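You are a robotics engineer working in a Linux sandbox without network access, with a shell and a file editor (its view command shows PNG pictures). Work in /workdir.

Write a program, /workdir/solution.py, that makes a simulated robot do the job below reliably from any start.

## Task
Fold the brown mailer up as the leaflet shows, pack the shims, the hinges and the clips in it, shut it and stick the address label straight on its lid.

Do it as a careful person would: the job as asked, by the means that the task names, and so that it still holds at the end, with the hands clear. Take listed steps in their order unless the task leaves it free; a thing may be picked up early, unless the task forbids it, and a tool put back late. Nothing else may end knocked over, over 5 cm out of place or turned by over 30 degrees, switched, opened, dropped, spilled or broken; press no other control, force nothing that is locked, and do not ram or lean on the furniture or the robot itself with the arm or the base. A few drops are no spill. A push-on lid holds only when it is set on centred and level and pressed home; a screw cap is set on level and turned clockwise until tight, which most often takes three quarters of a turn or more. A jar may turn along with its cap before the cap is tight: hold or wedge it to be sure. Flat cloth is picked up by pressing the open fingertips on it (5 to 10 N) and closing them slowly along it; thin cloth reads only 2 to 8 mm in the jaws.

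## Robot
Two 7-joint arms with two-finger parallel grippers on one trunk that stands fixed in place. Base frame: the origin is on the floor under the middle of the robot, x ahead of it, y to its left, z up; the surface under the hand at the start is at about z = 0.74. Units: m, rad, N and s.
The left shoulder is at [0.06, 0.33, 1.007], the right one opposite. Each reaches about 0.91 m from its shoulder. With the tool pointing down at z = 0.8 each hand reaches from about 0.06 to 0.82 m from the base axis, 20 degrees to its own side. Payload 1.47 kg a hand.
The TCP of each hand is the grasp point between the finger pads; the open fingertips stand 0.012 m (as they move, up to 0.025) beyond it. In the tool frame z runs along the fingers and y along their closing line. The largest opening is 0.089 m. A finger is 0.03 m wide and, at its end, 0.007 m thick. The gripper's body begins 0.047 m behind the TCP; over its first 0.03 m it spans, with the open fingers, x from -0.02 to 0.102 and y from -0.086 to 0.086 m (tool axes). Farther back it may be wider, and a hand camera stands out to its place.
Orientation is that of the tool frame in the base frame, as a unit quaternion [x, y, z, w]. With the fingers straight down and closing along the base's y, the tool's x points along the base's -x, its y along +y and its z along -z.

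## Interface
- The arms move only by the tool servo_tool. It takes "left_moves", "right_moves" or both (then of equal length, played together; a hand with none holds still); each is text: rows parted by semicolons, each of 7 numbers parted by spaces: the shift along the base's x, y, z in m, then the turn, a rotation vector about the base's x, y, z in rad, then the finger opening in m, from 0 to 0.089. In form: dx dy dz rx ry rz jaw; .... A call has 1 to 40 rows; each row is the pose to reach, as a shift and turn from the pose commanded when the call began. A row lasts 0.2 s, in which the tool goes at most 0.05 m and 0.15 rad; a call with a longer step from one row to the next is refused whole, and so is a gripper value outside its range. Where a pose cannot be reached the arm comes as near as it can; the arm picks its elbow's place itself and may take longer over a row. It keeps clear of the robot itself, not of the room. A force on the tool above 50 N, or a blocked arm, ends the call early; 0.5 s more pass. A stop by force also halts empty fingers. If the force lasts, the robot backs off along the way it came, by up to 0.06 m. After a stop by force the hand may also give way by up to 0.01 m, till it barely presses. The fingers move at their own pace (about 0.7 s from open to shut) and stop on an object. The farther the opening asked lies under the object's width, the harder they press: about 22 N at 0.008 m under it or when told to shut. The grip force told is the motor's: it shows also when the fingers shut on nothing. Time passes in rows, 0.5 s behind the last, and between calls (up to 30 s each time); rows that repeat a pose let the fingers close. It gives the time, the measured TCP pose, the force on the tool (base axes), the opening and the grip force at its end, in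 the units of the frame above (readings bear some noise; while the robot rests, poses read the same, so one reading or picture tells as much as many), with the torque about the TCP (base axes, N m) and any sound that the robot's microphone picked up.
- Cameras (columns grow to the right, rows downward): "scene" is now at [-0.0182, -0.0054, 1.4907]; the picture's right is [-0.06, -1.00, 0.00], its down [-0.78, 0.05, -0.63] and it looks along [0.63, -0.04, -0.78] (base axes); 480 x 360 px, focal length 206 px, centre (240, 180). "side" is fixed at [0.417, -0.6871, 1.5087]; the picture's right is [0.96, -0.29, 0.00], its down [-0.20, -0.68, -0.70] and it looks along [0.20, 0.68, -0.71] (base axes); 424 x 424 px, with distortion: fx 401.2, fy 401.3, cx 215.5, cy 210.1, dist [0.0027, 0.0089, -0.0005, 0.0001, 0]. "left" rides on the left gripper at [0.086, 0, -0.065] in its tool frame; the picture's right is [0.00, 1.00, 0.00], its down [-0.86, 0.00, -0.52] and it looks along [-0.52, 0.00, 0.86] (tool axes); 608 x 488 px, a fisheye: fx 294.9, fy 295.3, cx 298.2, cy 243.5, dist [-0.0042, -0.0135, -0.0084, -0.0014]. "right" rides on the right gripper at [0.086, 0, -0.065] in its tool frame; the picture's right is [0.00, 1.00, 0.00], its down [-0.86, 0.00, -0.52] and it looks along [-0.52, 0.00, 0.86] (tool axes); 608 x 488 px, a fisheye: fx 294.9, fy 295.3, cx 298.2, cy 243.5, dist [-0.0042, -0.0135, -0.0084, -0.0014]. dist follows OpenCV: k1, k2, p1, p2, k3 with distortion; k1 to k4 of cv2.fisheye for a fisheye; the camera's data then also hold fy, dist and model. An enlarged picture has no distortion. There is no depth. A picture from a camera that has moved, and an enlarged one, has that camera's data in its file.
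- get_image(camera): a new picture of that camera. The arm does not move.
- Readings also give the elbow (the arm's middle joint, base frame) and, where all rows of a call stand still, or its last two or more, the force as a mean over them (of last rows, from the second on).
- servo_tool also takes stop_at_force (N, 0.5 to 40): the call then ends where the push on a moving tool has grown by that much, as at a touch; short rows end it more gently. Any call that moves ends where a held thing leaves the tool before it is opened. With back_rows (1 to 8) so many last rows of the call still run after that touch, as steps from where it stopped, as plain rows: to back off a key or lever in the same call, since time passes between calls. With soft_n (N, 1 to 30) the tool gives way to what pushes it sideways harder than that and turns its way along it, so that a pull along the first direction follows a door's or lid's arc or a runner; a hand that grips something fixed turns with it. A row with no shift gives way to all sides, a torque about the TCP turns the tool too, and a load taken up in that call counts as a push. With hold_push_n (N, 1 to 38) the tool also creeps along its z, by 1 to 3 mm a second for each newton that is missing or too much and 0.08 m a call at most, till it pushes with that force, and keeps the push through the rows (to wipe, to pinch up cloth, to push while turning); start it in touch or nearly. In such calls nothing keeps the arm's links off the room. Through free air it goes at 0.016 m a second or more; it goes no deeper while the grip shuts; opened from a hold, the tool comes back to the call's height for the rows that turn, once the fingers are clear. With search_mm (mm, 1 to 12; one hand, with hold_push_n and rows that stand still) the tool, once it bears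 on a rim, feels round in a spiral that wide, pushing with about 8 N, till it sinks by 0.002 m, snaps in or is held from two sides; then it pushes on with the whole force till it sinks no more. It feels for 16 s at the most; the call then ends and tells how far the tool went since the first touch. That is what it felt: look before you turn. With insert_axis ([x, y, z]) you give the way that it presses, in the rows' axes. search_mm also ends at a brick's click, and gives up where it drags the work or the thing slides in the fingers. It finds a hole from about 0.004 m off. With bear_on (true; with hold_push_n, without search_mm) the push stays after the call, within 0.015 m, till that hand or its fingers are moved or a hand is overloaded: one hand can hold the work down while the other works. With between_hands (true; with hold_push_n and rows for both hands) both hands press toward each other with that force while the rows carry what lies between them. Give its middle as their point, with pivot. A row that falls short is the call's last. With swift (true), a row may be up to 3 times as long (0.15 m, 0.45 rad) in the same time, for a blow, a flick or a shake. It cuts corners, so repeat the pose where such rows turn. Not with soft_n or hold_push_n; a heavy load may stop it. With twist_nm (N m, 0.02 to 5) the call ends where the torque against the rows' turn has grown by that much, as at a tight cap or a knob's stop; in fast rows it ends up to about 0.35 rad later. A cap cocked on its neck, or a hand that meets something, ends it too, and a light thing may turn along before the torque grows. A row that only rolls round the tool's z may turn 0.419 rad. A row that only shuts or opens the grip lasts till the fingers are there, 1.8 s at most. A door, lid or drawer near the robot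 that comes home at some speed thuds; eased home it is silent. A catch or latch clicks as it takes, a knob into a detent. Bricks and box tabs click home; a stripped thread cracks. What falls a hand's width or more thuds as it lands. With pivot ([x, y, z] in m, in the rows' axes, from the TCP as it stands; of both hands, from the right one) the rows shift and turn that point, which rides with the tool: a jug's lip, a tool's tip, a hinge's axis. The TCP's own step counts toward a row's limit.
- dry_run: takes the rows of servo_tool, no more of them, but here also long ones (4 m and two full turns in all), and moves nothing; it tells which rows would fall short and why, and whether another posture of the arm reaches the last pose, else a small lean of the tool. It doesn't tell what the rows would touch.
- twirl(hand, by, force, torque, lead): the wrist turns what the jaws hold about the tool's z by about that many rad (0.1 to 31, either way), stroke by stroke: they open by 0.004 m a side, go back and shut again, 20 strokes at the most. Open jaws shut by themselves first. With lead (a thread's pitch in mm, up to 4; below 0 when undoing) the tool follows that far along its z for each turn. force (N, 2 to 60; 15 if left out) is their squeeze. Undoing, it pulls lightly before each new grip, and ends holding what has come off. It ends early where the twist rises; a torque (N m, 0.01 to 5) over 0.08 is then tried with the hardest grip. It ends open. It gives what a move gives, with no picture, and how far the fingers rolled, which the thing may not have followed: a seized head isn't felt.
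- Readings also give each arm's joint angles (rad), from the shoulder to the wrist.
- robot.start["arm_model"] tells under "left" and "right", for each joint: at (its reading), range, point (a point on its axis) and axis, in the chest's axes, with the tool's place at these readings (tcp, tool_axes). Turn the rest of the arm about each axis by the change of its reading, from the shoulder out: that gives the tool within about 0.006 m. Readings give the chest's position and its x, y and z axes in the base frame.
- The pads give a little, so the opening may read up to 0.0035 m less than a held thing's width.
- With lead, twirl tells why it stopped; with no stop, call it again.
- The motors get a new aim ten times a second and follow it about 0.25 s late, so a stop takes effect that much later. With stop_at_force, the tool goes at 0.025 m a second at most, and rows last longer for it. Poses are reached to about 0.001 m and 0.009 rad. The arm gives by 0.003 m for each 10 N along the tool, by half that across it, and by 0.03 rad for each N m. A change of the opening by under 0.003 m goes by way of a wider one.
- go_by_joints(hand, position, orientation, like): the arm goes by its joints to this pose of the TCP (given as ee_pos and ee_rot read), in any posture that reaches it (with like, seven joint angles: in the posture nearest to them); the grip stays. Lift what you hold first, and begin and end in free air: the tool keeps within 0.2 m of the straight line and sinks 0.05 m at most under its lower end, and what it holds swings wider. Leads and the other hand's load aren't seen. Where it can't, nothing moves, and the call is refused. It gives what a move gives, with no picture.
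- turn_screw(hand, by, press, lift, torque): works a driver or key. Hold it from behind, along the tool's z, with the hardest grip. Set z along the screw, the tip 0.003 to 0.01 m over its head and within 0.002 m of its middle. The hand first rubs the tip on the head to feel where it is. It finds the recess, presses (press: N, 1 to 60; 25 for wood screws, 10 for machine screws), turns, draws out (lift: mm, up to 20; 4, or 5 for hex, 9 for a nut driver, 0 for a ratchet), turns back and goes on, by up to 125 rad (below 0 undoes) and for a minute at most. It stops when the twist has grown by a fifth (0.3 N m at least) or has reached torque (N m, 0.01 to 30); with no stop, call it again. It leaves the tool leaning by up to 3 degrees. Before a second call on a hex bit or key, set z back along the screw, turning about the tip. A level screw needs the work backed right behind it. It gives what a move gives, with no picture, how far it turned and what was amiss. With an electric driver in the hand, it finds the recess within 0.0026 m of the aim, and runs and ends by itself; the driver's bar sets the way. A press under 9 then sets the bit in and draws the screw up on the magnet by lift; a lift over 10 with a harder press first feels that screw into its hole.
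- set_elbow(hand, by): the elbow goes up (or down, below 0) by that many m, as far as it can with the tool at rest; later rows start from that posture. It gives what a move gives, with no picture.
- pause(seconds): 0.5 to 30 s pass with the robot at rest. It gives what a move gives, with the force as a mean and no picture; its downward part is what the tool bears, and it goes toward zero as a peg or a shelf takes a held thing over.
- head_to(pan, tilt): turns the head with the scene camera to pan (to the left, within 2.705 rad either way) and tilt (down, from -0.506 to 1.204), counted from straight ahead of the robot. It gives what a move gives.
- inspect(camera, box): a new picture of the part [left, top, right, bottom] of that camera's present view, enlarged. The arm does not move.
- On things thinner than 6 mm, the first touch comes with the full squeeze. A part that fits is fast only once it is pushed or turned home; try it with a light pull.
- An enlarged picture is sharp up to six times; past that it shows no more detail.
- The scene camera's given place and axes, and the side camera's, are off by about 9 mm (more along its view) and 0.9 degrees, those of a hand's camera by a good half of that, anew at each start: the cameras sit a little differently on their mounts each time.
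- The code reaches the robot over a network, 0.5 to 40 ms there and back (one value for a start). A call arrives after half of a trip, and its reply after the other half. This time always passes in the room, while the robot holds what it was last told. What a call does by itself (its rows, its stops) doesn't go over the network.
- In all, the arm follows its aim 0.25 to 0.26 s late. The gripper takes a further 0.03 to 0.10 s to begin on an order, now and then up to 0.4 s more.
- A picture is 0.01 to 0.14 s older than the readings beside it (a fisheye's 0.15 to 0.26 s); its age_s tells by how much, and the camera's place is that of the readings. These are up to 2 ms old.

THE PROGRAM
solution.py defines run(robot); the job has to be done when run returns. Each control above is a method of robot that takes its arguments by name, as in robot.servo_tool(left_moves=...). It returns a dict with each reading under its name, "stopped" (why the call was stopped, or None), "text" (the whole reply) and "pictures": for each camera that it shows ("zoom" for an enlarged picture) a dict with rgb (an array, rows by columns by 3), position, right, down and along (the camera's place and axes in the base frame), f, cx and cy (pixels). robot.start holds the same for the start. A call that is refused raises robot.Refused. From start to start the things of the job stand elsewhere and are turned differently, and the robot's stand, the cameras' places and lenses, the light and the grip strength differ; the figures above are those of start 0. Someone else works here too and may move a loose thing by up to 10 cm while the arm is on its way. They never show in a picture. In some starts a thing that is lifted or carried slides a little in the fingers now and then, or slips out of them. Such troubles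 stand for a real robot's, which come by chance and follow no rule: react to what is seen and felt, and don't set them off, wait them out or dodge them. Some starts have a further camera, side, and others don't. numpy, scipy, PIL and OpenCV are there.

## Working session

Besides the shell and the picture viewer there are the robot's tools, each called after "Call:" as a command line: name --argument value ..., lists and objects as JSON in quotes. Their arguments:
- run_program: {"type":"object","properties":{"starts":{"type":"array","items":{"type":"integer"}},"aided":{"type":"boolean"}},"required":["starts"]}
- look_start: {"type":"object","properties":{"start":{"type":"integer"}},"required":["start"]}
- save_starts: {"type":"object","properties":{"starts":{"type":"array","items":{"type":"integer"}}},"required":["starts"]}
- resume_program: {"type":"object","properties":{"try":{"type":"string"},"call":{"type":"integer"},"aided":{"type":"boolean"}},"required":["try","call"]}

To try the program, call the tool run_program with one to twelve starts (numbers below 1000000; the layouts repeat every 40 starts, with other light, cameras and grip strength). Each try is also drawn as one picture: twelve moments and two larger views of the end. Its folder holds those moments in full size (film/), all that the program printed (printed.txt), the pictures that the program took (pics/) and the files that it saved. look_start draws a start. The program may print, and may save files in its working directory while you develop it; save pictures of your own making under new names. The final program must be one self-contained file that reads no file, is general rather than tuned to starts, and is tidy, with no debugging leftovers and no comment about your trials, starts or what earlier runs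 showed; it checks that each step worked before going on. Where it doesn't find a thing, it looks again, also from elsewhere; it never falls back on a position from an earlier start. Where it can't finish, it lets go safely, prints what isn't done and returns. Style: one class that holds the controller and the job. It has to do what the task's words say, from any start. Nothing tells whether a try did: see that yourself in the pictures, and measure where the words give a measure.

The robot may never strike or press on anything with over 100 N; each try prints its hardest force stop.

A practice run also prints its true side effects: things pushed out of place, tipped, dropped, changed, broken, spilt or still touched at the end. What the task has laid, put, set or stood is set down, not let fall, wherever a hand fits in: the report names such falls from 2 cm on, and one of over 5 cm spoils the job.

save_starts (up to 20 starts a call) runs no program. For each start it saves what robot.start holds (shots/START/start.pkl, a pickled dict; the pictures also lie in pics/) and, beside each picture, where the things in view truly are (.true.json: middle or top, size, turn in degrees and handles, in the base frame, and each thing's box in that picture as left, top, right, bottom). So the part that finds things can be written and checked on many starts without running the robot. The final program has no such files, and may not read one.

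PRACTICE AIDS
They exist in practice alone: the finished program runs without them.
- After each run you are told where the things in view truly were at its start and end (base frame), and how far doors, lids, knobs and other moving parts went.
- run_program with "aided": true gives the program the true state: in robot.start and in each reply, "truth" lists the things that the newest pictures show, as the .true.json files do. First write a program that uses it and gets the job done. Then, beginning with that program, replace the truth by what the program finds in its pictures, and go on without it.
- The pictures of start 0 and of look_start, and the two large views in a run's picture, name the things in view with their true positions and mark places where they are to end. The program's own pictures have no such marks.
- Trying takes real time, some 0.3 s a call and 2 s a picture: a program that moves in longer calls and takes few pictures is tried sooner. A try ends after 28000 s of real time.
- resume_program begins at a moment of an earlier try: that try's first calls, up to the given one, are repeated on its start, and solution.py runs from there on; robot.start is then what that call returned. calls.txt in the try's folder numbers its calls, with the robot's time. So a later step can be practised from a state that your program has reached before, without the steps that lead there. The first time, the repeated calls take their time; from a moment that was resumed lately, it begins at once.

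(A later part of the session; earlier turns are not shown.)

```bash
cd /workdir && cat fold.py
```

```text
    # ------------------------------------------------------------ pressing and lifting card

    def deeper(self, h, u, v, depth):
        """The aim that presses straight down: a loaded arm gives way outward from its shoulder."""
        d = self.axes.T @ (np.append(SHOULDER[h], TABLE) - self.point(h * u, v, 0))
        d = d[:2] / np.linalg.norm(d[:2]) * 0.43 * depth
        return D(u=u + h * d[0], v=v + d[1])

    def press(self, h, **at):
        """Hold the flat card down with the open fingertips."""
        z = 3 + 15 * sind(abs(at.get('lu', 0)))
        self.go({h: [D(z=max(self.tip(h)[2], 45)), D({'lu': 0, 'lv': 0, 'w': 89, **at}, ox=0, oy=0), D(z=z + 20)]})
        self.pressing[h] = at['u'], at['v']
        self.go({h: [D(z=z + 3), D(z=z), D(self.deeper(h, *self.pressing[h], 6), z=z - 6)]}, speed=5)
        self.press_again(h)

    def press_again(self, h):
        self.bear(h, *self.pressing[h], 28)
        self.note('press', h)

    def let_go(self, h, z=60):
        del self.pressing[h]
        at = self.tip(h)
        self.go({h: [D(u=at[0], v=at[1], z=at[2] + 1), D(dz=4), D(dz=10), D(z=z)]}, speed=20)

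    def bear(self, h, u, v, force):
        """Push straight down at a place until the hand bears that force."""
        for _ in range(12):
            at, down = self.tip(h), min((force - self.force(h)[2]) / 2.3, 6)
            if down < 1:
                break
            aim = self.deeper(h, u, v, down * (self.force(h)[2] > 3))
            self.go({h: D(du=aim['u'] - at[0], dv=aim['v'] - at[1], dz=-down)}, speed=4)

    def follow(self, h, path, **options):
        """Run a path whose u, v, z count from its first point, which is where the hand aims now."""
        self.go({h: [{**{k: x for k, x in b.items() if k not in 'uvz'}, **{'d' + k: b[k] - a[k] for k in 'uvz' if k in b}}
                     for a, b in zip(path, path[1:])]}, **options)

    def peel(self, h, edge, out, a, w, length, bias):
        """Lift a free edge off the table. One finger bears on the edge and raises it by friction,
        while the hand rolls and turns the other finger in below it."""
        edge, out = np.array(edge, float), np.array(out, float)
        face = -15 * np.sign(out @ [sind(a), cosd(a)])
        across = -np.array([cosd(a), -sind(a)]) * np.sign(-face)
        half, lift = w / 2 + 3.3, 12
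        start = edge - across * half + 4 * out
        roll = -across * np.degrees(np.arcsin((lift - 2.5) / (2 * half + 3)))
        path = [D(u=bias * out[0], v=bias * out[1], z=0)]
        for z in (0, 0, 0, 2, 4, 7, lift):
            back, lean = -out * z * z / 2 / length, roll * max(0, z - 2.5) / (lift - 2.5)
            path.append(D(u=back[0], v=back[1], z=z, lu=lean[0], lv=lean[1]))
        for _ in tries('an edge of the card does not lift', 5):
            self.go({h: [D(u=start[0], v=start[1], z=40, a=a + 4.5, lu=0, lv=0, w=w, ox=face, oy=-np.sign(face) * half), D(z=3)]})
            self.go({h: D(z=0.1)}, speed=1.5)
            for step in (2, *[1.1] * 8):
                self.go({h: D(du=-step * out[0], dv=-step * out[1], z=0.1)}, speed=1.5)
                if self.force(h) @ (*out, -0.55 * (self.force(h)[2] > 0)) > 2.2:
                    break
            self.note('touch', h)
            self.follow(h, path, turn=5, rest=2)
            self.note('lift %.1f' % (self.force(h)[:2] @ out), h)
            if self.force(h)[:2] @ out > 1.2:
                self.go({h: D(da=-5.5)})
                return roll
            self.go({h: D(du=10 * out[0], dv=10 * out[1], dz=5)})

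    # ------------------------------------------------------------ folding

    def crease_first(self, h):
        """With the back wall held flat, swing the front edge up: both long creases take a set."""
        self.go({-h: D(u=0, v=108, z=45, a=0, lu=0, lv=0, w=89, ox=0, oy=0), h: D(u=0, v=-150, z=60, a=-175, lu=0, lv=0, w=36, ox=0, oy=0)})
        self.press(-h, u=0, v=108, a=0)
        floor = list(itertools.product(range(0, 81, 10), (-40, -25, -10), [3]))
        for _ in tries('the front edge does not lift', 5):
            roll = self.peel(h, (0, -127.3), (0, -1), -180, 36, 183, 2.5)
            path = []
            for back in steps(3, 54, 4):
                both = back + np.interp(back, [3, 10, 25, 45, 66], [1, 8, 20, 32, 40])
                path.append(D(v=np.interp(back, [3, 15], [0, 1.5]) - 111 * cosd(back) - 72 * cosd(both),
                              z=111 * sind(back) + 72 * sind(both),
                              lu=np.interp(back, [3, 40], [roll[0], -25]), lv=np.interp(back, [20, 54], [0, 14])))
            self.follow(h, path)
            flat = self.shows(self.look('scene', self.place, 460), 'card', floor)
            self.note('swung %.2f' % flat, h)
            self.go({h: [D(dv=-60, dz=-10), D(v=-155, z=110, lu=0, lv=0)]})
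            if flat < 0.3:
                break
        self.go({h: [D(u=160, v=-130, z=130, a=-150), D(u=230, v=-20, a=-120)]})
        self.let_go(-h, 100)

    def crease_hard(self, h, u, sign, reach):
        """Press a wall that lies folded to 138 degrees further down, so that it will stand upright."""
        at = lambda t: (sign * (55.5 + 65 * cosd(t) + 1.5 * sind(t)) + reach, 1.5 + 65 * sind(t) - 1.5 * cosd(t))
        aim = lambda t, depth: D(self.deeper(h, u, at(t)[0], depth), z=at(t)[1] - depth)
        depth = 15
        self.go({h: [aim(142, 5), aim(148, 11), aim(156, depth)]}, speed=7)
        for _ in range(4):
            self.note('hard', h)
            missing = self.tip(h)[2] - at(155)[1]
            if missing < 1 or np.linalg.norm(self.force(h)) > 34:
                break
            depth += min(missing, 4)
            self.go({h: aim(156, depth)}, speed=7)
        self.go({h: [aim(150, 4), aim(145, 0), aim(136, 0)]}, speed=10)

    def raise_back(self, h):
        arc = lambda t: D(u=55, v=55.5 + 205 * cosd(t) + 15 * sind(t), z=205 * sind(t) - 15 * cosd(t), lu=-50, ox=0)
        slide = lambda s, lean: D(u=np.interp(lean, [0, 50], [40, 65]), v=62 + s * cosd(137), z=3 + s * sind(137), lu=-lean, ox=-15)
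        self.go({h: [D(u=125, v=250, z=90, a=-90, lu=-50, lv=0, w=0, ox=0, oy=0), D(z=16), D(u=55)]})
        self.note('ramp', h)
        self.go({h: [arc(t) for t in steps(12, 134, 9)] + [slide(170, 45), slide(65, 0)]})
        self.crease_hard(h, 40, 1, 6.5)
        self.go({h: [slide(170, 45)] + [arc(t) for t in steps(134, 100, 9) ] + [arc(t) for t in steps(94, 76, 4.5)] + [D(u=200)]})

    def raise_front(self, h):
        def arc(t):
            if t < 90:
                return D(v=-55.5 - 72 * cosd(t), z=max(72 * sind(t) - 12, 3), lv=np.interp(t, [30, 70], [15, 0]))
            return D(v=-55.5 - 64 * cosd(t), z=64 * sind(t) + 2)
        self.go({h: [D(u=130, v=-140, z=100, a=-150, lu=0), D(u=-65, v=-140, z=60, a=-180, lu=0, lv=15, w=0, ox=-15, oy=0), D(z=8)]
                 + [arc(t) for t in steps(20, 138, 8)]})
        self.crease_hard(h, -65, -1, -6)
        self.go({h: [arc(t) for t in (126, 116, 108, 100, 94, 88, 82, 76)] + [D(v=-110, z=100)]})

    def fold_back_ear(self, h):
        """Sweep the ear round its crease from under the lid's wing, almost flat onto its wall."""
        at = lambda u, v, z, out=0, fore=16, a=-90: D(u=u, v=v, z=z, lu=-out, lv=fore, a=a)
        self.go({h: [D(at(215, 95, 70, 50, -10, -170), w=0, ox=15, oy=0), at(135, 92, 14, 50, -10, -170), at(135, 54, 14, 50, -10, -170),
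                     at(129, 38, 15, 50, -8, -170), at(120, 27, 17, 50, -4, -170), at(111, 21, 19, 48, 5, -165),
                     at(105, 20, 18, 28, 18, -125), at(98, 20, 14), at(56, 22, 10), at(40, 38, 10, 0, 23)]})
        self.note('ear', h)
        self.go({h: [at(46, 26, 10, 0, 18), at(60, 20, 10), at(88, 18, 11), at(114, 18, 12, 5), at(170, 10, 90, 5, 10)]})
        self.note('ear rest')

    def stand_back_wall(self, h):
        """Push the lid's wing forward and ease it back: the wall then rests as upright as it can."""
        self.go({h: [D(u=215, v=60, z=120, a=-90, lu=-66, lv=0, w=0, ox=0, oy=0), D(u=195, v=160), D(u=132), D(v=100, z=130), D(v=58, z=135)]})
        self.note('stood', h)
        self.go({h: D(v=98, z=133)}, speed=8)
        self.go({h: [D(u=200, v=105)]})
        self.note('stood rest')

    def fold_front_ear(self, h):
        at = lambda u, v, z, fore=0: D(u=u, v=v, z=z, lu=-18, lv=fore)
        self.go({h: [D(at(190, -110, 90), a=-180, w=0, ox=0, oy=0), at(135, -108, 12, 15), at(135, -68, 12, 15), at(130, -46, 12, 15),
                     at(118, -29, 13, 12), at(106, -20, 13), at(90, -19, 11), at(56, -19, 10), at(44, -30, 10, -5)]})
        self.note('ear', h)
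        self.go({h: [at(50, -20, 9), at(90, -19, 10), at(116, -19, 12), at(170, -19, 80)]})
        self.note('ear rest')

    def square_walls(self, h):
        """Pinch the tips of both ears and push them down to the floor: that draws both long walls upright."""
        self.go({h: [D(u=205, v=-10, z=100, lu=0, w=44, ox=0, oy=0), D(a=-180, lv=6), D(u=102, v=0), D(z=20), D(u=95.5, w=30), D(w=0)]}, rest=1)
        self.note('pinch %.1f' % self.width(h), h)
        self.bear(h, 95.5, 0, 22)
        self.note('square', h)

    def raise_side(self, h, ease):
        """Swing a side up and over, turning the hand on the way so that its jaws straddle the wall.
        With ease, the other hand lets the ears up off this side while it begins to rise."""
        roll = self.peel(h, (250.5, 0), (1, 0), -90, 52, 150, 1.5)
        if ease:
            self.go({-h: D(u=95.5, v=0, z=self.tip(-h)[2] + 6)}, speed=6)
            self.note('eased', -h)
        def at(k):
            outer, top = (np.interp(k, range(5), x) for x in ([4, 10, 30, 60, 88], [1, 6, 20, 35, 45]))
            both = outer + top
            r = 78 - np.interp(both, [40, 90, 130], [0, 8, 18])
            return D(u=72 * cosd(outer) + r * cosd(both), lv=roll[1] * np.interp(both, [5, 40], [1, 0]),
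                     z=72 * sind(outer) + r * sind(both) - np.interp(both, [5, 40, 90, 110], [0, 10, 5, 0]))
        self.follow(h, [at(k) for k in np.arange(0, 2.1, 0.25)])
        self.note('up', h)
        path = []
        for t in np.linspace(0, 1, 7)[1:]:
            way, w = at(2 + 2 * t), 52 + 23 * t
            path.append(D(way, u=way['u'] + 98.3, v=29 * (1 - t), a=-90 - 90 * t, lu=-18 * t, lv=7 * t, w=w, ox=15 * (1 - t), oy=w / 2 + 3.3 * (1 + t)))
        self.go({h: path[:4]})
        self.note('half', h)
        if ease:
            self.bear(-h, 95.5, 0, 22)
            self.note('square', -h)
        self.go({h: path[4:]})
        self.note('turned', h)
        self.go({h: D(u=54, z=84, w=58, lu=-18, oy=29)})
        self.note('over', h)

    def roll_in(self, h):
        """Squeeze the inner wall's foot over its slots, then bear down on the wall with the palm till the tabs click."""
        at = lambda u, z, w, lean=0: D(u=u, v=0, z=z, w=w, lu=-lean, oy=w / 2)
        self.go({h: [at(56, 52, 46, 10), at(62, 36, 40, 7), at(63, 24, 38, 6), at(64, 11, 37, 5)]}, speed=25)
        self.note('low w%.1f' % self.width(h), h)
        self.go({h: [at(74, 11, 27, 3), at(82, 12, 17, 1), at(94.5, 13, 0)]}, speed=5, rest=2)
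        self.note('squeezed w%.1f' % self.width(h), h)
        self.go({h: D(w=7.5, oy=0)}, rest=2)
        u, self.clicks = self.tip(h)[0] + 1, 0
        for depth in (7, 12, 16, 19, 22):
            self.go({h: D(self.deeper(h, u + 0.2 * depth, 0, depth), z=9 - depth)}, speed=4, rest=1)
            self.note('palm w%.1f c%d' % (self.width(h), self.clicks), h)
            u += np.clip(0.4 * self.force(h)[0], -2, 2)
            if self.clicks >= 2 and self.force(h)[2] > 30:
                break
        at = self.tip(h)
        self.go({h: D(self.deeper(h, at[0], at[1], 4), z=at[2] - 4, w=0)})
        self.note('rolled', h)
        if self.clicks < 2:
            raise RuntimeError('the tabs do not click home')

    def unhand(self, h, z=100):
        """Open the jaws round a wall and lift them off it."""
        at = self.tip(h)
        self.go({h: [D(u=at[0], v=at[1], z=at[2] + 1), D(w=26), D(z=z, dv=(at[2] - z) * np.tan(np.radians(at[5])))]})
```

```bash
cd /workdir && cat rest.py
```

```text
    # ------------------------------------------------------------ the lid

    def fold_wing(self, h, gap=8):
        """Plough the wing round with the front finger, then squeeze it almost flat onto the lid."""
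        at = lambda u, v, w=52: D(u=u, v=v, w=w, oy=-w / 2)
        arc = lambda t: at(88 + 42 * cosd(t), 64 - 42 * sind(t))
        self.go({h: [D(u=230, v=0, z=150), D(at(200, 84), z=137, a=-90, lu=-72, lv=0, ox=0), at(130, 84)]})
        self.note('behind', h)
        self.go({h: [arc(t) for t in steps(0, 75, 15)] + [at(80, 20), at(51, 22)]}, speed=20)
        self.note('ploughed', h)
        self.go({h: [at(51, 24, 33), at(51, 56 - gap, gap)]}, speed=8, rest=1)
        self.note('squeezed w%.1f' % self.width(h), h)
        self.go({h: [at(51, 24, 36), at(60, 18, 46), at(84, 18), at(104, 20)]}, speed=12)
        self.go({h: at(200, 10)})
        self.note('wing')

    def hold_side(self, h):
        """Pinch the top of a side wall, in front of the folded wing."""
        self.go({h: [D(u=200, v=-60, z=140, a=-180, lu=0, lv=25, w=34, ox=0, oy=0), D(u=95, v=-43, z=103), D(v=-22, z=58)]})
        self.go({h: D(w=0)}, rest=1)
        self.note('holding w%.1f' % self.width(h), h)

    def crease_tuck(self, h):
        """Pinch the tuck flap and swing the lid back under it: the flap takes a set and the lid stays out of the way."""
        def at(lid, tuck, along=34):
            return D(v=54.5 - 107.5 * sind(lid) - along * sind(lid + tuck), lv=lid + tuck,
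                     z=73.7 + 107.5 * cosd(lid) + along * cosd(lid + tuck))
        self.go({h: [D(u=200, z=280, a=-90, lu=0, lv=0, w=60, ox=0, oy=0), D(at(0, 0, 95), u=25), at(0, 0)]})
        self.go({h: D(w=0)}, rest=1)
        self.note('tuck w%.1f' % self.width(h), h)
        self.go({h: [at(-85 * t, 120 * t) for t in np.linspace(0, 1, 13)[1:]]}, speed=20, turn=5)
        self.note('bent', h)
        self.go({h: [at(-85 + 35 * t, 120 - 50 * t) for t in np.linspace(0, 1, 7)[1:]]}, speed=20, turn=5)
        self.note('eased', h)
        self.go({h: [D(w=40), at(-50, 70, 100)]})
        self.note('tuck rest')

    def shut(self, h):
        """Push the lid over with one hand, while the other bends the tuck flap in behind the front wall."""
        def on(lid, tuck, along):
            turn = lid + tuck
            return (55.5 - 107.5 * sind(lid) - along * sind(turn) + 1.5 * cosd(turn),
                    73.7 + 107.5 * cosd(lid) + along * cosd(turn) + 1.5 * sind(turn))
        def push(lid):
            v, z = on(lid, 0, -np.interp(lid, [15, 40, 63, 80], [27.5, 60, 60, 27.5]) * (lid > 0))
            return D(v=v, z=z - 27.5 * (lid <= 0))
        guide = lambda *at: D(zip('vz', on(*at)))
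        self.go({h: [D(u=200, v=60, z=260, w=0), D(u=30, v=150, a=0, lu=-15, lv=0, ox=-15, oy=0), D(z=122)],
                 -h: [D(u=200, v=-100, z=200, w=0), D(u=10, v=-100, z=80, a=-90, lu=-15, lv=55, ox=0, oy=4), D(v=-59, z=45)]})
        self.note('behind', h)
        self.go({h: [push(t) for t in steps(-45, 15, 10)]}, speed=15)
        self.note('15', h)
        self.go({h: [push(t) for t in (22, 29, 36)]}, speed=8)
        self.note('wings in', h)
        self.go({-h: [D(v=-115, z=85), D(v=-110, z=160), guide(36, 45, 48)]})
        self.go({h: [push(t) for t in (40, 44, 48, 50)], -h: [guide(40, 60, 48), guide(44, 80, 46), guide(48, 100, 45), guide(50, 116, 45)]}, speed=10)
        self.note('bent', -h)
        self.go({h: [push(55), push(63)], -h: [guide(55, 116, 42), guide(63, 113, 34)]}, speed=8)
        self.note('tuck in', -h)
        self.go({-h: [D(dv=-20, dz=8), D(u=60, v=-130, z=150)]})
        self.note('off', h)
        self.go({h: [push(t) for t in (70, 78, 86)]}, speed=10)
        self.note('down', h)
        self.go({h: push(97)}, speed=3)
        self.note('pressed', h)
        self.go({h: [push(86), D(z=160)]}, speed=20)
        self.note('shut')

    # ------------------------------------------------------------ the packets

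    def over(self, place):
        """Count waypoints from a packet's place; returns the least lean with which the left hand reaches it."""
        self.frame((*place[:2], wrap(place[2], -135, 180)))
        inward = (SHOULDER[L] - place[:2]) @ self.axes[:2, :2]
        gap = lambda lean: np.linalg.norm(inward - 280 * sind(lean) * (1, -1))
        return min(itertools.product(range(-30, 31, 5), (-7, 0, 7)), key=lambda lean: max(gap(lean) - 700, 0) + 0.1 * np.hypot(*lean))

    def holds(self, name):
        return abs(self.width(L) - SIZE[name][1]) < 6

    def pick(self, name):
        """Take a packet by its long sides, after a last look from just above it. Returns the height of the grip."""
        width = SIZE[name][1]
        for _ in tries('I cannot pick up the ' + name, 8):
            place = self.at[name]
            lu, lv = self.over(place)
            z = max(7, 2 + 15 * sind(abs(lu)) + 30 * sind(abs(lv)))
            high = 50 if np.hypot(*self.tip(L)[:2]) < 110 else 115
            self.rise(L, high)
            self.go({L: [D(u=0, v=0, z=high, a=-90, lu=lu, lv=lv, w=width + 20, ox=0, oy=0), D(z=50)]})
            if not self.spot(name, 'left', 0.45):
                self.find(name)
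            elif apart(place, self.at[name]) < 10:
                self.frame(self.place + (*(self.at[name] - place)[:2], wrap(self.at[name][2] - place[2], -90, 180)))
                if self.go({L: [D(u=0, v=0, z=35, a=-90, lu=lu, lv=lv), D(z=z)]}, stop_at_force=8):
                    self.go({L: D(w=width - 14)}, rest=1)
                    self.note('picked %s w%.1f' % (name, self.width(L)), L)
                    if self.holds(name):
                        self.load = name
                        self.go({L: D(z=45)})
                        return z
                self.go({L: [D(w=width + 20), D(z=50)]})

    def set_down(self, name, z, play):
        """Lower the held packet and let go of it."""
        self.go({L: [D(z=z + 14), D(z=z + 6), D(z=z)]}, speed=15, rest=1)
        self.note('set', L)
        self.load = None
        self.go({L: [D(w=SIZE[name][1] + play), {}, D(z=120)]})

    def lay_aside(self, name, busy):
        z = self.pick(name)
        place = self.parking(name, busy, [self.place[2]] if z > 7 else (-90, -45, 0, 45))
        self.frame(place)
        self.go({L: D(u=0, v=0, a=-90)})
        self.set_down(name, z, 16)

    def pack(self):
        """Stack the packets along the box. The hand's links meet the walls just before the first one meets the floor."""
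        for level, name in enumerate(PACKETS):
            for _ in tries('the %s do not stay in the box' % name):
                grip = self.pick(name)
                self.frame(self.at['mailer'])
                self.go({L: [D(u=230, v=-35, a=-90), D(z=105), D(u=0), D(v=2)]})
                self.note('over box w%.1f' % self.width(L), L)
                self.set_down(name, grip + max(4 + 16 * level, 15), 5)
                top = [(u, v, 19 + 16 * level) for u in range(-40, 41, 10) for v in range(-16, 21, 6)]
                share = self.shows(self.look('left'), name, top)
                self.note('packed %.2f' % share, L)
                self.go({L: [D(v=-35), D(u=230)]})
                if share > 0.4:
                    break
                self.find(name)
        self.done('pack')

    # ------------------------------------------------------------ the label

    def label_side(self):
        """From how many degrees right of the label's front the hand has the best reach and room."""
        right = self.table.any(0).argmax() * CELL + GRID[0, 0, 1]
        def cost(side):
            wrist = placed((32 + 265 * sind(side), -25 - 265 * cosd(side)), self.at['label'])
            r = np.linalg.norm(wrist - SHOULDER[R])
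            return max(300 - r, 0, r - 620) + 2 * max(right - wrist[1], 0) + 0.3 * abs(side - 60) + 40 * (side < 45)
        return min(range(30, 91, 15), key=cost)

    def take_label(self):
        """Pinch the overhanging corner and roll it up: the label peels from that end. Returns the grip, as a
        function of the shift along the fingers, their lean and the height."""
        for _ in tries('I cannot get hold of the label', 5):
            place = self.at['label']
            self.frame((*place[:2], wrap(place[2], -180, 180)))
            self.go({R: [D(u=0, v=0, z=170, a=0, lu=0, lv=0, w=89, ox=0, oy=0), D(z=130)]})
            if not self.spot('label', 'right', 0.5):
                self.find('label')
            elif apart(place, self.at['label']) < 10:
                break
        self.frame((*self.at['label'][:2], wrap(self.at['label'][2], -180, 180)))
        side = self.label_side()
        def grip(back, z, lean=75, shift=0):
            return D(u=32 + shift + (back - 2) * sind(side), v=-20 - 12 * sind(side) ** 2 - back * cosd(side), z=z,
                     a=90 - side, lu=-lean * sind(side), lv=lean * cosd(side))
        self.go({R: [D(grip(45, 150), w=30), grip(45, 90)]})
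        self.go({R: grip(0, 77.7)}, speed=15)
        self.go({R: D(w=0)}, rest=2)
        self.note('pinch side %d w%.1f' % (side, self.width(R)), R)
        (p, rot), hinge = self.cmd[R], self.point(15, 0, 75.5)
        rolls = [turned(*-t * self.axes[:, 1]) for t in steps(3, 21, 3)]
        self.play({R: [(hinge + roll @ (p - hinge), roll @ rot, 0) for roll in rolls]})
        self.note('rolled', R)
        self.go({R: D(dz=8)}, speed=2)
        self.note('lifted', R)
        self.go({R: grip(0, 140)}, speed=15)
        self.note('up', R)
        return grip

    def stick_label(self):
        """Lay the label a little right of the lid's middle, tack it with the left hand, then press it on all over."""
        grip = self.take_label()
        self.track('box')
        self.go({R: grip(0, 140, shift=20)})
        self.note('over', R)
        self.go({R: [grip(0, 100, shift=20), grip(0, 92, 70, 20), grip(0, 87, 65, 20)]}, speed=15, turn=3)
        self.note('laid', R)
        self.go({L: [D(u=100, v=10, z=170, a=0, lu=-25, lv=0, w=0, ox=0, oy=0), D(u=10, v=3, z=100)]})
        self.go({L: D(z=70)}, speed=4)
        self.note('tack', L)
        self.go({R: D(w=8)}, rest=2)
        self.go({R: grip(30, 95, 65, 20)}, speed=4)
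        self.note('out', R)
        self.go({L: D(z=100), R: grip(90, 160, 65, 20)})
        self.go({L: D(a=-90, lu=0), R: D(u=280, v=-60, z=220, a=0, lu=0, lv=0)})
        for v in (0, 23, -23):
            for u in (-10, 5, 20, 35, 50):
                z = 71.5 + 0.07 * v
                self.go({L: [D(u=-u, v=v, z=z + 8), D(z=z + 3), D(z=z - 5), {}, D(z=z + 8)]}, speed=15)
        self.go({L: D(u=-20, v=0, z=140, w=89)})
        self.at['label'] = goal = np.array([*placed((20, 0), self.place), self.place[2]])
        seen = self.spot('label', 'left')
        self.note('label %s %s' % (seen, np.round(self.at['label'] - goal, 1)))
        self.go({L: D(u=250, z=220)})
        if not seen or apart(self.at['label'], goal) > 20:
            raise RuntimeError('the label is not straight on the lid')
        self.done('label')

    # ------------------------------------------------------------ the job

    def hold_down(self, h):
        """Hold the blank by the end of this hand's own side."""
        if h in self.pressing:
            self.let_go(h, 100)
            self.track('strips', L, R)
        self.go({h: D(u=230, v=0, z=100, a=90 * h, lu=0, lv=0)})
        self.press(h, u=210, v=0, a=90 * h, lu=-15, w=70)

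    def fold_ear(self, h, sweep):
        """Sweep an ear in, and again if the blank gave way instead."""
        for _ in tries('an ear does not fold'):
            sweep(h)
            moved = self.track('strips', h)
            if moved > 12:
                self.hold_down(-h)
            if moved < 6:
                break

    def fold_walls(self):
        """Raise the front and back walls and turn their ears in."""
        self.frame(self.at['mailer'])
        self.crease_first(L)
        self.hold_down(R)
        self.track('strips', L)
        self.go({L: D(u=150, v=60, z=140, a=-120, lu=-30, lv=0, ox=0, oy=0)})
        self.raise_back(L)
        self.track('strips', L)
        self.fold_ear(L, self.fold_back_ear)
        self.raise_front(L)
        self.track('strips', L)
        self.fold_ear(L, self.fold_front_ear)
        self.let_go(R, 100)
        self.track('strips', L, R)
        self.hold_down(L)
        self.go({R: D(v=0, z=110, a=-90)})
        self.fold_ear(R, self.fold_back_ear)
        self.stand_back_wall(R)
        self.go({R: D(u=210, v=0, z=110, lu=-30)})
        self.fold_ear(R, self.fold_front_ear)
        self.let_go(L, 100)

    def fold_sides(self):
        """Roll each side over its ears until its tabs lock."""
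        self.track('strips', L, R)
        self.square_walls(L)
        self.go({R: D(u=270, v=0, z=80, a=-120)})
        self.track('strips', R)
        self.raise_side(R, True)
        self.roll_in(R)
        self.unhand(L)
        self.go({L: [D(u=200), D(u=270, a=-120, lv=0)]})
        self.track('strips', L)
        self.raise_side(L, False)
        self.roll_in(L)

    def fold_lid(self):
        self.unhand(R)
        self.fold_wing(R)
        self.unhand(L)
        self.track('tray', L, R)
        self.hold_side(R)
        self.fold_wing(L)
        self.crease_tuck(L)
        self.go({L: D(u=200, v=0, z=250, lv=0)})
        self.unhand(R, 120)
        self.go({R: D(u=300, v=-30, z=200, a=-90, lv=0), L: D(u=270)})
        self.track('tray', L, R)
        self.done('fold')

    def close(self):
        self.go({L: D(u=300, z=200)})
        self.track('tray', L, R)
        self.shut(R)
        self.go({R: D(u=270, v=0, z=200, a=-90, lu=0, ox=0), L: D(u=270, z=200, lu=0, lv=0, oy=0)})
        self.track('box', L, R)
        self.done('shut')

    def done(self, step):
        self.todo.remove(step)
        self.note('DONE ' + step)

    def work(self):
        self.settle_in()
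        self.arrange()
        self.fold_walls()
        self.fold_sides()
        self.fold_lid()
        self.pack()
        self.close()
        self.stick_label()
```

```bash
cd /workdir && cat see.py move.py
```

```text
    # ------------------------------------------------------------ pictures

    def project(self, picture, points):
        """The pixels at which a picture shows these points of the base frame."""
        mount = self.mount[picture['camera']]
        axes = np.array([picture['right'], picture['down'], picture['along']])
        q = ((points - 1000 * np.array(picture['position'])) @ axes.T - mount[:3]) @ turned(*mount[3:])
        if picture.get('model') == 'fisheye':
            r = np.hypot(q[..., :1], q[..., 1:2]) + 1e-9
            t = np.arctan2(r, q[..., 2:])
            flat = q[..., :2] / r * t * np.polyval([*picture['dist'][::-1], 1], np.minimum(t, 1.2) ** 2)
        else:
            flat = q[..., :2] / np.maximum(q[..., 2:], 1)
        return flat * [picture['f'], picture.get('fy', picture['f'])] + [picture['cx'], picture['cy']]

    def from_above(self, picture, image, z, outside=np.nan):
        """An image laid onto the table's map, at height z."""
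        return sampled(image, self.project(picture, np.dstack([GRID, np.full(GRID.shape[:2], TABLE + z)])), outside)

    def develop(self, picture, camera):
        """Add each pixel's hue and whiteness. A camera's first picture of table and card gives its colour cast."""
        picture = D(picture, camera=camera)
        light = np.log(np.float32(picture['rgb']) + 4)
        if camera not in self.grey:
            seen = self.from_above(picture, light, 0)[(abs(GRID - (620, -50)) < (200, 480)).all(-1)]
            seen = seen[seen.min(1) > np.log(50)]
            warm = seen[:, 0] - seen[:, 2]
            grey = np.median(seen[warm < np.quantile(warm, 0.4)], 0)
            self.grey[camera] = grey + np.median(seen[warm > np.quantile(warm, 0.88), 0]) - grey[0]
        light -= self.grey[camera]
        picture['hue'] = light[..., ::2] - light[..., 1:2]
        picture['white'] = np.clip((np.exp(light.min(-1)) - 0.65) / 0.3, 0, 1)
        picture['lit'] = picture['rgb'].max(-1) > 22
        return picture

    def likeness(self, picture, thing):
        """How much each pixel looks like the thing, from 0 to 1. Print and glare on it count as part of it."""
        if thing == 'label':
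            like = picture['white']
        else:
            r, b = HUE.get(thing, HUE['card'])
            like = np.clip((picture['hue'] @ (r, b) - 1.3 * abs(picture['hue'] @ (b, -r))) / (r * r + b * b), 0, 1) * picture['lit']
        if thing in PACKETS:
            like = np.maximum(like, 0.7 * picture['white'])
        if thing in (*PACKETS, 'label'):
            rims = cv2.findContours(np.uint8(like > 0.5), cv2.RETR_EXTERNAL, cv2.CHAIN_APPROX_SIMPLE)[0]
            inside = cv2.erode(cv2.drawContours(np.zeros(like.shape, np.uint8), rims, -1, 1, -1), np.ones((3, 3)))
            like = np.maximum(like, 0.7 * inside)
        return np.float32(like)

    def search(self, picture, thing, near=None):
        """The place at which the thing's outline best covers its colour, anywhere or within reach of a place."""
        like = self.from_above(picture, self.likeness(picture, thing), SIZE[thing][3] - 3 * (thing in PACKETS), 0.4) - 0.4
        n = int(np.linalg.norm(outline(thing), axis=1).max() / CELL) + 7
        like = np.pad(like, n)
        middle, reach = ((650, 0), (420, 850)) if near is None else (near[:2], 150)
        allowed = (abs(GRID - middle) < reach).all(-1)
        best = -np.inf, None
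        for yaw in range(-180, 180 if thing == 'blank' else 0, 5):
            shape = drawn([placed(outline(thing), np.array([0, 0, yaw]))], (2 * n + 1,) * 2, -n * CELL)
            score = cv2.matchTemplate(like, np.float32(2.0 * shape - grown(shape, 20)), cv2.TM_CCORR) * allowed
            if score.max() > best[0]:
                best = score.max(), np.array([*GRID[np.unravel_index(score.argmax(), score.shape)], yaw])
        return best[1]

    def rim(self, picture, thing, pose):
        """Points along the thing's silhouette, in its own frame, and the way that it runs at each."""
        flat, (low, high) = outline(thing), SIZE[thing][2:]
        if thing in OUTLINE:
            eye = pose[1].T @ (1000 * np.array(picture['position']) - pose[0])
            sides = [(a, b, low if (b - a) @ (eye[1] - a[1], a[0] - eye[0]) < 0 else high) for a, b in zip(flat, np.roll(flat, -1, 0))]
            sides = [(np.append(a, z), np.append(b, z)) for a, b, z in sides]
        else:
            corners = np.array([(*p, z) for p in flat for z in (low, high)])
            seen = (corners @ pose[1].T + pose[0] - 1000 * np.array(picture['position']))
            seen = seen @ np.array([picture['right'], picture['down'], picture['along']]).T
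            hull = corners[cv2.convexHull(np.float32(seen[:, :2] / seen[:, 2:]), clockwise=True, returnPoints=False)[:, 0]]
            sides = zip(hull, np.roll(hull, -1, 0))
        points = [(a + (b - a) * s / length, (b - a) / length) for a, b in sides for length in [np.linalg.norm(b - a)]
                  if length > 9 for s in steps(4, length - 4, 4)]
        return np.array([p for p in points if thing not in PART or PART[thing](*p[0][:2])]).transpose(1, 0, 2)

    def edges(self, picture, thing, pose, reach):
        """For points on the silhouette, the nearest edge within so many pixels: points, pixels, normals, share found."""
        points, ways = self.rim(picture, thing, pose)
        pixels, ahead = (self.project(picture, p @ pose[1].T + pose[0]) for p in (points, points + ways))
        normals = (ahead - pixels)[:, ::-1] * (-1, 1)
        normals /= np.linalg.norm(normals, axis=1, keepdims=True)
        shifts = np.arange(-reach - 3, reach + 3.1, 0.5)
        if thing not in picture:
            picture[thing] = self.likeness(picture, thing)
        line = sampled(picture[thing], pixels[:, None] + shifts[:, None] * normals[:, None])
        windows = np.lib.stride_tricks.sliding_window_view(line, 13, 1)
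        inner, outer = windows[..., :3].mean(-1), windows[..., -3:].mean(-1)
        step = np.nan_to_num(windows[..., :6].mean(-1) - windows[..., 7:].mean(-1), nan=-1)
        best = np.arange(len(points)), (step - 0.1 * abs(shifts[6:-6]) / reach).argmax(1)
        inner, outer, step = inner[best], outer[best], step[best]
        good = (step > 0.3) & (inner > 0.55) & (outer < 0.35)
        shift = shifts[6:-6][best[1]] + 6.5 * ((windows[best].mean(1) - outer) / np.maximum(inner - outer, 0.1) - 0.5) - 0.3
        return points[good], (pixels + shift[:, None] * normals)[good], normals[good], good.mean()

    def misses(self, picture, edges, pose):
        points, pixels, normals, _ = edges
        return ((self.project(picture, points @ pose[1].T + pose[0]) - pixels) * normals).sum(1)

    def fit(self, picture, thing, guess):
        """Move the guess until the silhouette lies on the picture's edges; also tells the share of it that does."""
        for pixels in (16, 8, 4, 2):
            edges = self.edges(picture, thing, standing(guess), pixels)
            guess = least_squares(lambda x: np.append(self.misses(picture, edges, standing(x)), 0.05 * (x - guess)),
                                  guess, loss='cauchy', f_scale=pixels / 3, x_scale='jac').x
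        return guess, edges[3]

    def calibrate(self, pictures, near):
        """Find how the cameras truly sit on their mounts, from pictures of the flat blank."""
        places = [self.fit(p, 'blank', self.search(p, 'blank', near))[0] for p in pictures]
        x = np.concatenate([places[0], *self.mount.values()])
        doubt = np.concatenate([[100] * 3] + [np.repeat([6, 0.6] if c == 'scene' else [3.5, 0.35], 3) for c in self.mount])
        for reach in (6, 3, 1.5):
            edges = [self.edges(p, 'blank', standing(at), reach) for p, at in zip(pictures, places)]
            def misses(x):
                self.mount.update(zip(self.mount, x[3:].reshape(-1, 6)))
                return np.concatenate([self.misses(p, e, standing(x)) for p, e in zip(pictures, edges)])
            for loss in ('linear', 'cauchy')[reach < 6:]:
                x = least_squares(lambda x: np.append(misses(x), np.repeat(x[3:] / doubt[3:], 4)), x, loss=loss, f_scale=reach / 2, x_scale=doubt).x
            error = np.median(abs(misses(x)))
            places = [x[:3]] * len(pictures)
        return x[:3], error

    def look(self, camera, place=None, span=700):
        """A new picture; from the scene camera also one enlarged to so many mm round a place."""
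        if place is None:
            self.last = self.robot.pause(seconds=0.5)
            return self.develop(self.robot.get_image(camera=camera)['pictures'][camera], camera)
        middle = np.array([place[0], place[1], TABLE + 30])
        pixel, beside = self.project(self.view, np.array([middle, middle + np.multiply(self.view['right'], span / 2)]))
        half, size = (beside - pixel)[0] * np.array([1, 0.75]), self.view['rgb'].shape[1::-1]
        pixel = np.clip(pixel, half, size - half)
        box = np.round([*pixel - half, *pixel + half]).astype(int).tolist()
        return self.develop(self.robot.inspect(camera=camera, box=box)['pictures']['zoom'], camera)

    def spot(self, thing, camera='scene', least=0.7):
        """Look for a thing round its last place, and note where it is if it is seen."""
        near = self.at[thing]
        if camera == 'scene':
            picture = self.look(camera, placed((0, 85), near), 720) if thing == 'blank' else self.look(camera, near, 460)
        else:
            picture = self.look(camera)
        place, share = self.fit(picture, thing, self.search(picture, thing, near))
        self.seen(thing, place, share)
        if share > least:
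            self.at[thing] = place
        return share > least

    def find(self, thing, hands=(L, R)):
        """Search the whole table for a thing; where it doesn't show, move the arms and search again."""
        for x in (300, 420, 200):
            self.aside(hands, x)
            if x != 300 or self.last['clock'] != self.view['clock']:
                self.overview()
            self.at[thing] = self.search(self.view, thing)
            if self.spot(thing, least=0.6 if thing == 'blank' else 0.75):
                return
        raise RuntimeError('I cannot see the ' + thing)

    def overview(self):
        self.view = D(self.look('scene'), clock=self.last['clock'])

    def track(self, thing, *free):
        """Take the free hands out of the view and set the frame anew on the mailer, which the work shifts a little.
        Returns how far it has moved."""
        before = self.at['mailer']
        for out in tries('I cannot see the mailer'):
            for h in free:
                self.rise(h, 100 + 60 * out)
            if free:
                self.go({h: D(u=max(self.tip(h)[0], 270 + 40 * out)) for h in free})
            self.picture = self.look('scene', before, (640 if thing == 'strips' else 460) + 120 * out)
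            place, share = self.fit(self.picture, thing, before)
            if share < 0.7:
                guess = self.search(self.picture, thing, before)
                guess[2] = wrap(guess[2], before[2] - 90, 180)
                place, share = max((place, share), self.fit(self.picture, thing, guess), key=lambda fit: fit[1])
            self.seen(thing, place, share)
            if share > (0.35 if thing == 'strips' else 0.5):
                self.at['mailer'] = place
                self.frame(place)
                return apart(before, place)

    def shows(self, picture, thing, points):
        """The share of these points (u, v, z) at which the picture has the thing's colour."""
        pixels = self.project(picture, np.array([self.point(*p) for p in points]))
        return np.mean(sampled(self.likeness(picture, thing), pixels[None], 0) > 0.5)

    def settle_in(self):
        """Map the table, and calibrate all cameras on the blank."""
        self.last = self.robot.head_to(pan=0, tilt=0.9)
        self.aside()
        self.overview()
        self.find('blank')
        pictures = [self.look('scene', placed((0, 85), self.at['blank']))]
        x, y = placed((0, 85), self.at['blank'])
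        self.frame((min(x, 620), np.clip(y, -120, 120), -90))
        for a, u in ((50, 130), (-60, 170), (-160, 130)):
            self.go({h: D(u=u, v=0, z=240, a=a, lu=0, lv=0, w=89, ox=0, oy=0) for h in NAME})
            pictures += [self.look(camera) for camera in NAME.values()]
        self.at['blank'], error = self.calibrate(pictures, self.at['blank'])
        if error > 0.5:
            raise RuntimeError('the cameras disagree about the blank')
        hue = self.from_above(self.view, cv2.blur(self.view['hue'], (3, 3)), 0)
        self.table = drawn([largest((abs(hue) < 0.06).all(-1))])
        self.leaflet = drawn([largest(self.table & (self.from_above(self.view, self.view['white'], 0) > 0.3))])

    # ------------------------------------------------------------ making room

    def fixtures(self):
        """The map's cells under the leaflet and the label's feeder."""
        return self.leaflet | drawn([placed(oblong(120, 118) + (0, 48), self.at['label'])])

    def covers(self, packets):
        return drawn([placed(outline(name), self.at[name]) for name in packets])

    def workplace(self):
        """Where to fold: square to the robot, as central as the table and what stands on it allow."""
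        blocked, inside = grown(self.fixtures(), 10), clearance(self.table == 0)
        borne = [(-250, -15), (250, -15), (-95, -57), (95, -57), (154, -80), (-440, 120)]
        spots = [np.array([x, y, np.degrees(np.arctan2(y, x)) - 90]) for x in range(440, 570, 10) for y in range(-160, 230, 10)]
        for place in sorted(spots, key=lambda p: np.hypot(2 * (p[0] - 490), p[1])):
            if not (drawn([placed(ZONE, place)]) & blocked).any() and lookup(inside, placed(borne, place)).min() > 25:
                return place
        raise RuntimeError('there is no room to fold the mailer')

    def route(self, start, goal):
        """A way to slide the blank (shift, turn about its middle, shift), as a list of places, and its first grip:
        the notch that the left hand takes, and how many of the places that grip serves."""
        room, inside = clearance(self.fixtures()), clearance(self.table == 0)
        hand_room = np.minimum(room, clearance(self.leaflet) - 30)
        packets = [clearance(self.covers([name])) for name in PACKETS]
        rim = np.concatenate([np.linspace(a, b, int(np.linalg.norm(b - a) / 15) + 1, False) for a, b in zip(BLANK, np.roll(BLANK, -1, 0))])
        notches = NOTCH * np.array([(-1, 1), (-1, -1), (1, 1), (1, -1)])
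        first, last = placed((0, 85), start), placed((0, 85), goal)
        turn, best = wrap(goal[2] - start[2]), (np.inf, None)
        vias = [first] + [last + d for d in itertools.product(range(-80, 121, 40), range(-120, 121, 30))]
        for via, turn in itertools.product(vias, {turn, turn - 360 * np.sign(turn) * (abs(turn) > 120)}):
            keys = np.array([(*first, 0), (*via, 0), (*via, turn), (*last, turn)]) + (0, 0, start[2])
            path = np.concatenate([np.linspace(a, b, int(np.linalg.norm((b - a) / (12, 12, 3))) + 1, False)
                                   for a, b in zip(keys, keys[1:])] + [keys[3:]])
            rots = Rot.from_euler('z', path[:, 2:], degrees=True).as_matrix()[:, :2, :2].transpose(0, 2, 1)
            path[:, :2] -= (0, 85) @ rots
            edge = rim @ rots + path[:, None, :2]
            gap = lookup(room, edge).min(1)
            fine = True
            tips = {h: -h * notches @ rots + path[:, None, :2] for h in NAME}
            for h, tip in tips.items():
                fine &= (lookup(hand_room, tip) > 55) & (lookup(inside, tip) > 10) & (np.linalg.norm(tip - SHOULDER[h], axis=-1) < REACH)
            fine &= tips[L][..., 1] - tips[R][..., 1] > 110
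            grips, done = [], 0
            while done < len(path) - 1 and len(grips) < 5:
                serves = np.cumprod(fine[done:], 0).sum(0)
                grips.append((notches[serves.argmax()], serves.max()))
                done += max(serves.max() - 1, 0)
            cost = (len(path) + 15 * len(grips) + 0.1 * np.sum(np.maximum(20 - gap, 0) ** 2)
                    + 12 * sum(lookup(cells, edge).min() < 14 for cells in packets))
            if done == len(path) - 1 and gap.min() >= min(gap[0], 8) and cost < best[0]:
                best = cost, (path, *grips[0])
        if best[1] is None:
            raise RuntimeError('there is no way to slide the blank into place')
        return best[1]

    def slide(self, path, notch):
        """Set a closed hand into two opposite notches of the blank, and carry it along the path between them."""
        self.frame(path[0])
        half = (path[-1][2] - path[0][2]) / 2
        turn = wrap(path[0][2] + 90)
        def at(h, z, off=0):
            u, v = (notch + off * np.sign(notch)) * (-1, -h)
            a = wrap(-h * (turn + half), -110, 180) + h * (turn + half)
            return D(u=u, v=v, z=z, a=a, lu=0, lv=0, w=0, ox=0, oy=0)
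        self.go({h: [at(h, 170, 6), at(h, 45, 6)] for h in NAME})
        if not self.spot('blank', least=0.3) or apart(self.at['blank'], path[0]) > 4:
            return
        self.go({h: at(h, 6, 6) for h in NAME})
        self.go({h: [at(h, 0.2, 6), at(h, 0.2)] for h in NAME}, speed=2.5)
        self.note('notch', L)
        rows = {h: [] for h in NAME}
        for place in path[1:]:
            self.frame(place)
            for h in NAME:
                rows[h].append((*self.tool(h, [at(h, 0.2)[k] for k in KEYS]), 0))
        try:
            self.play(rows)
            self.note('slid', R)
            self.go({h: D(at(h, 1, 3), a=self.tip(h)[3]) for h in NAME})
        except RuntimeError:
            pass
        self.go({h: D(z=60) for h in NAME})

    def parking(self, name, busy, yaws):
        """The nearest free place for a packet outside the busy cells."""
        taken = grown(self.table == 0, 25) | grown(busy, 22) | grown(self.fixtures(), 70) | grown(self.covers(set(PACKETS) - {name}), 32)
        reach = np.linalg.norm(GRID - SHOULDER[L], axis=-1)
        options = []
        for yaw in yaws:
            shape = drawn([placed(outline(name), np.array([0, 0, yaw]))], (41, 41), -20 * CELL)
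            free = GRID[(cv2.dilate(taken, shape) == 0) & (reach > 300) & (reach < REACH - 25) & (GRID[..., 1] > 100)]
            options += [np.array([*free[i], yaw]) for i in np.argsort(np.linalg.norm(free - self.at[name][:2], axis=1))[:1]]
        if not options:
            raise RuntimeError('there is no room to lay the %s aside' % name)
        return min(options, key=lambda place: np.linalg.norm(place[:2] - self.at[name][:2]))

    def arrange(self):
        """Lay aside the packets that are in the way, then slide the blank to the workplace."""
        self.find('label')
        goal, slid = self.workplace(), False
        for _ in range(14):
            for thing in ('blank', *PACKETS):
                self.find(thing)
            there = slid and np.linalg.norm((self.at['blank'] - goal)[:2]) < 8 and abs(wrap(self.at['blank'][2] - goal[2])) < 2
            path, notch, count = ([goal], None, 0) if there else self.route(self.at['blank'], goal)
            busy = drawn([placed(ZONE, goal)] + [placed(shape, p) for p in path for shape in (BLANK, oblong(*2 * NOTCH + 50))])
            near = grown(busy, 8)
            astray = [name for name in PACKETS if (self.covers([name]) & near).any()
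                      or np.linalg.norm(self.at[name][:2] - SHOULDER[L]) > REACH]
            if astray:
                name = max(astray, key=lambda name: self.at[name][1])
                self.lay_aside(name, busy)
            elif there:
                self.at['mailer'] = self.at['blank']
                return
            else:
                self.slide(path[:count], notch)
                slid = True
        raise RuntimeError('the blank does not come into place')
```

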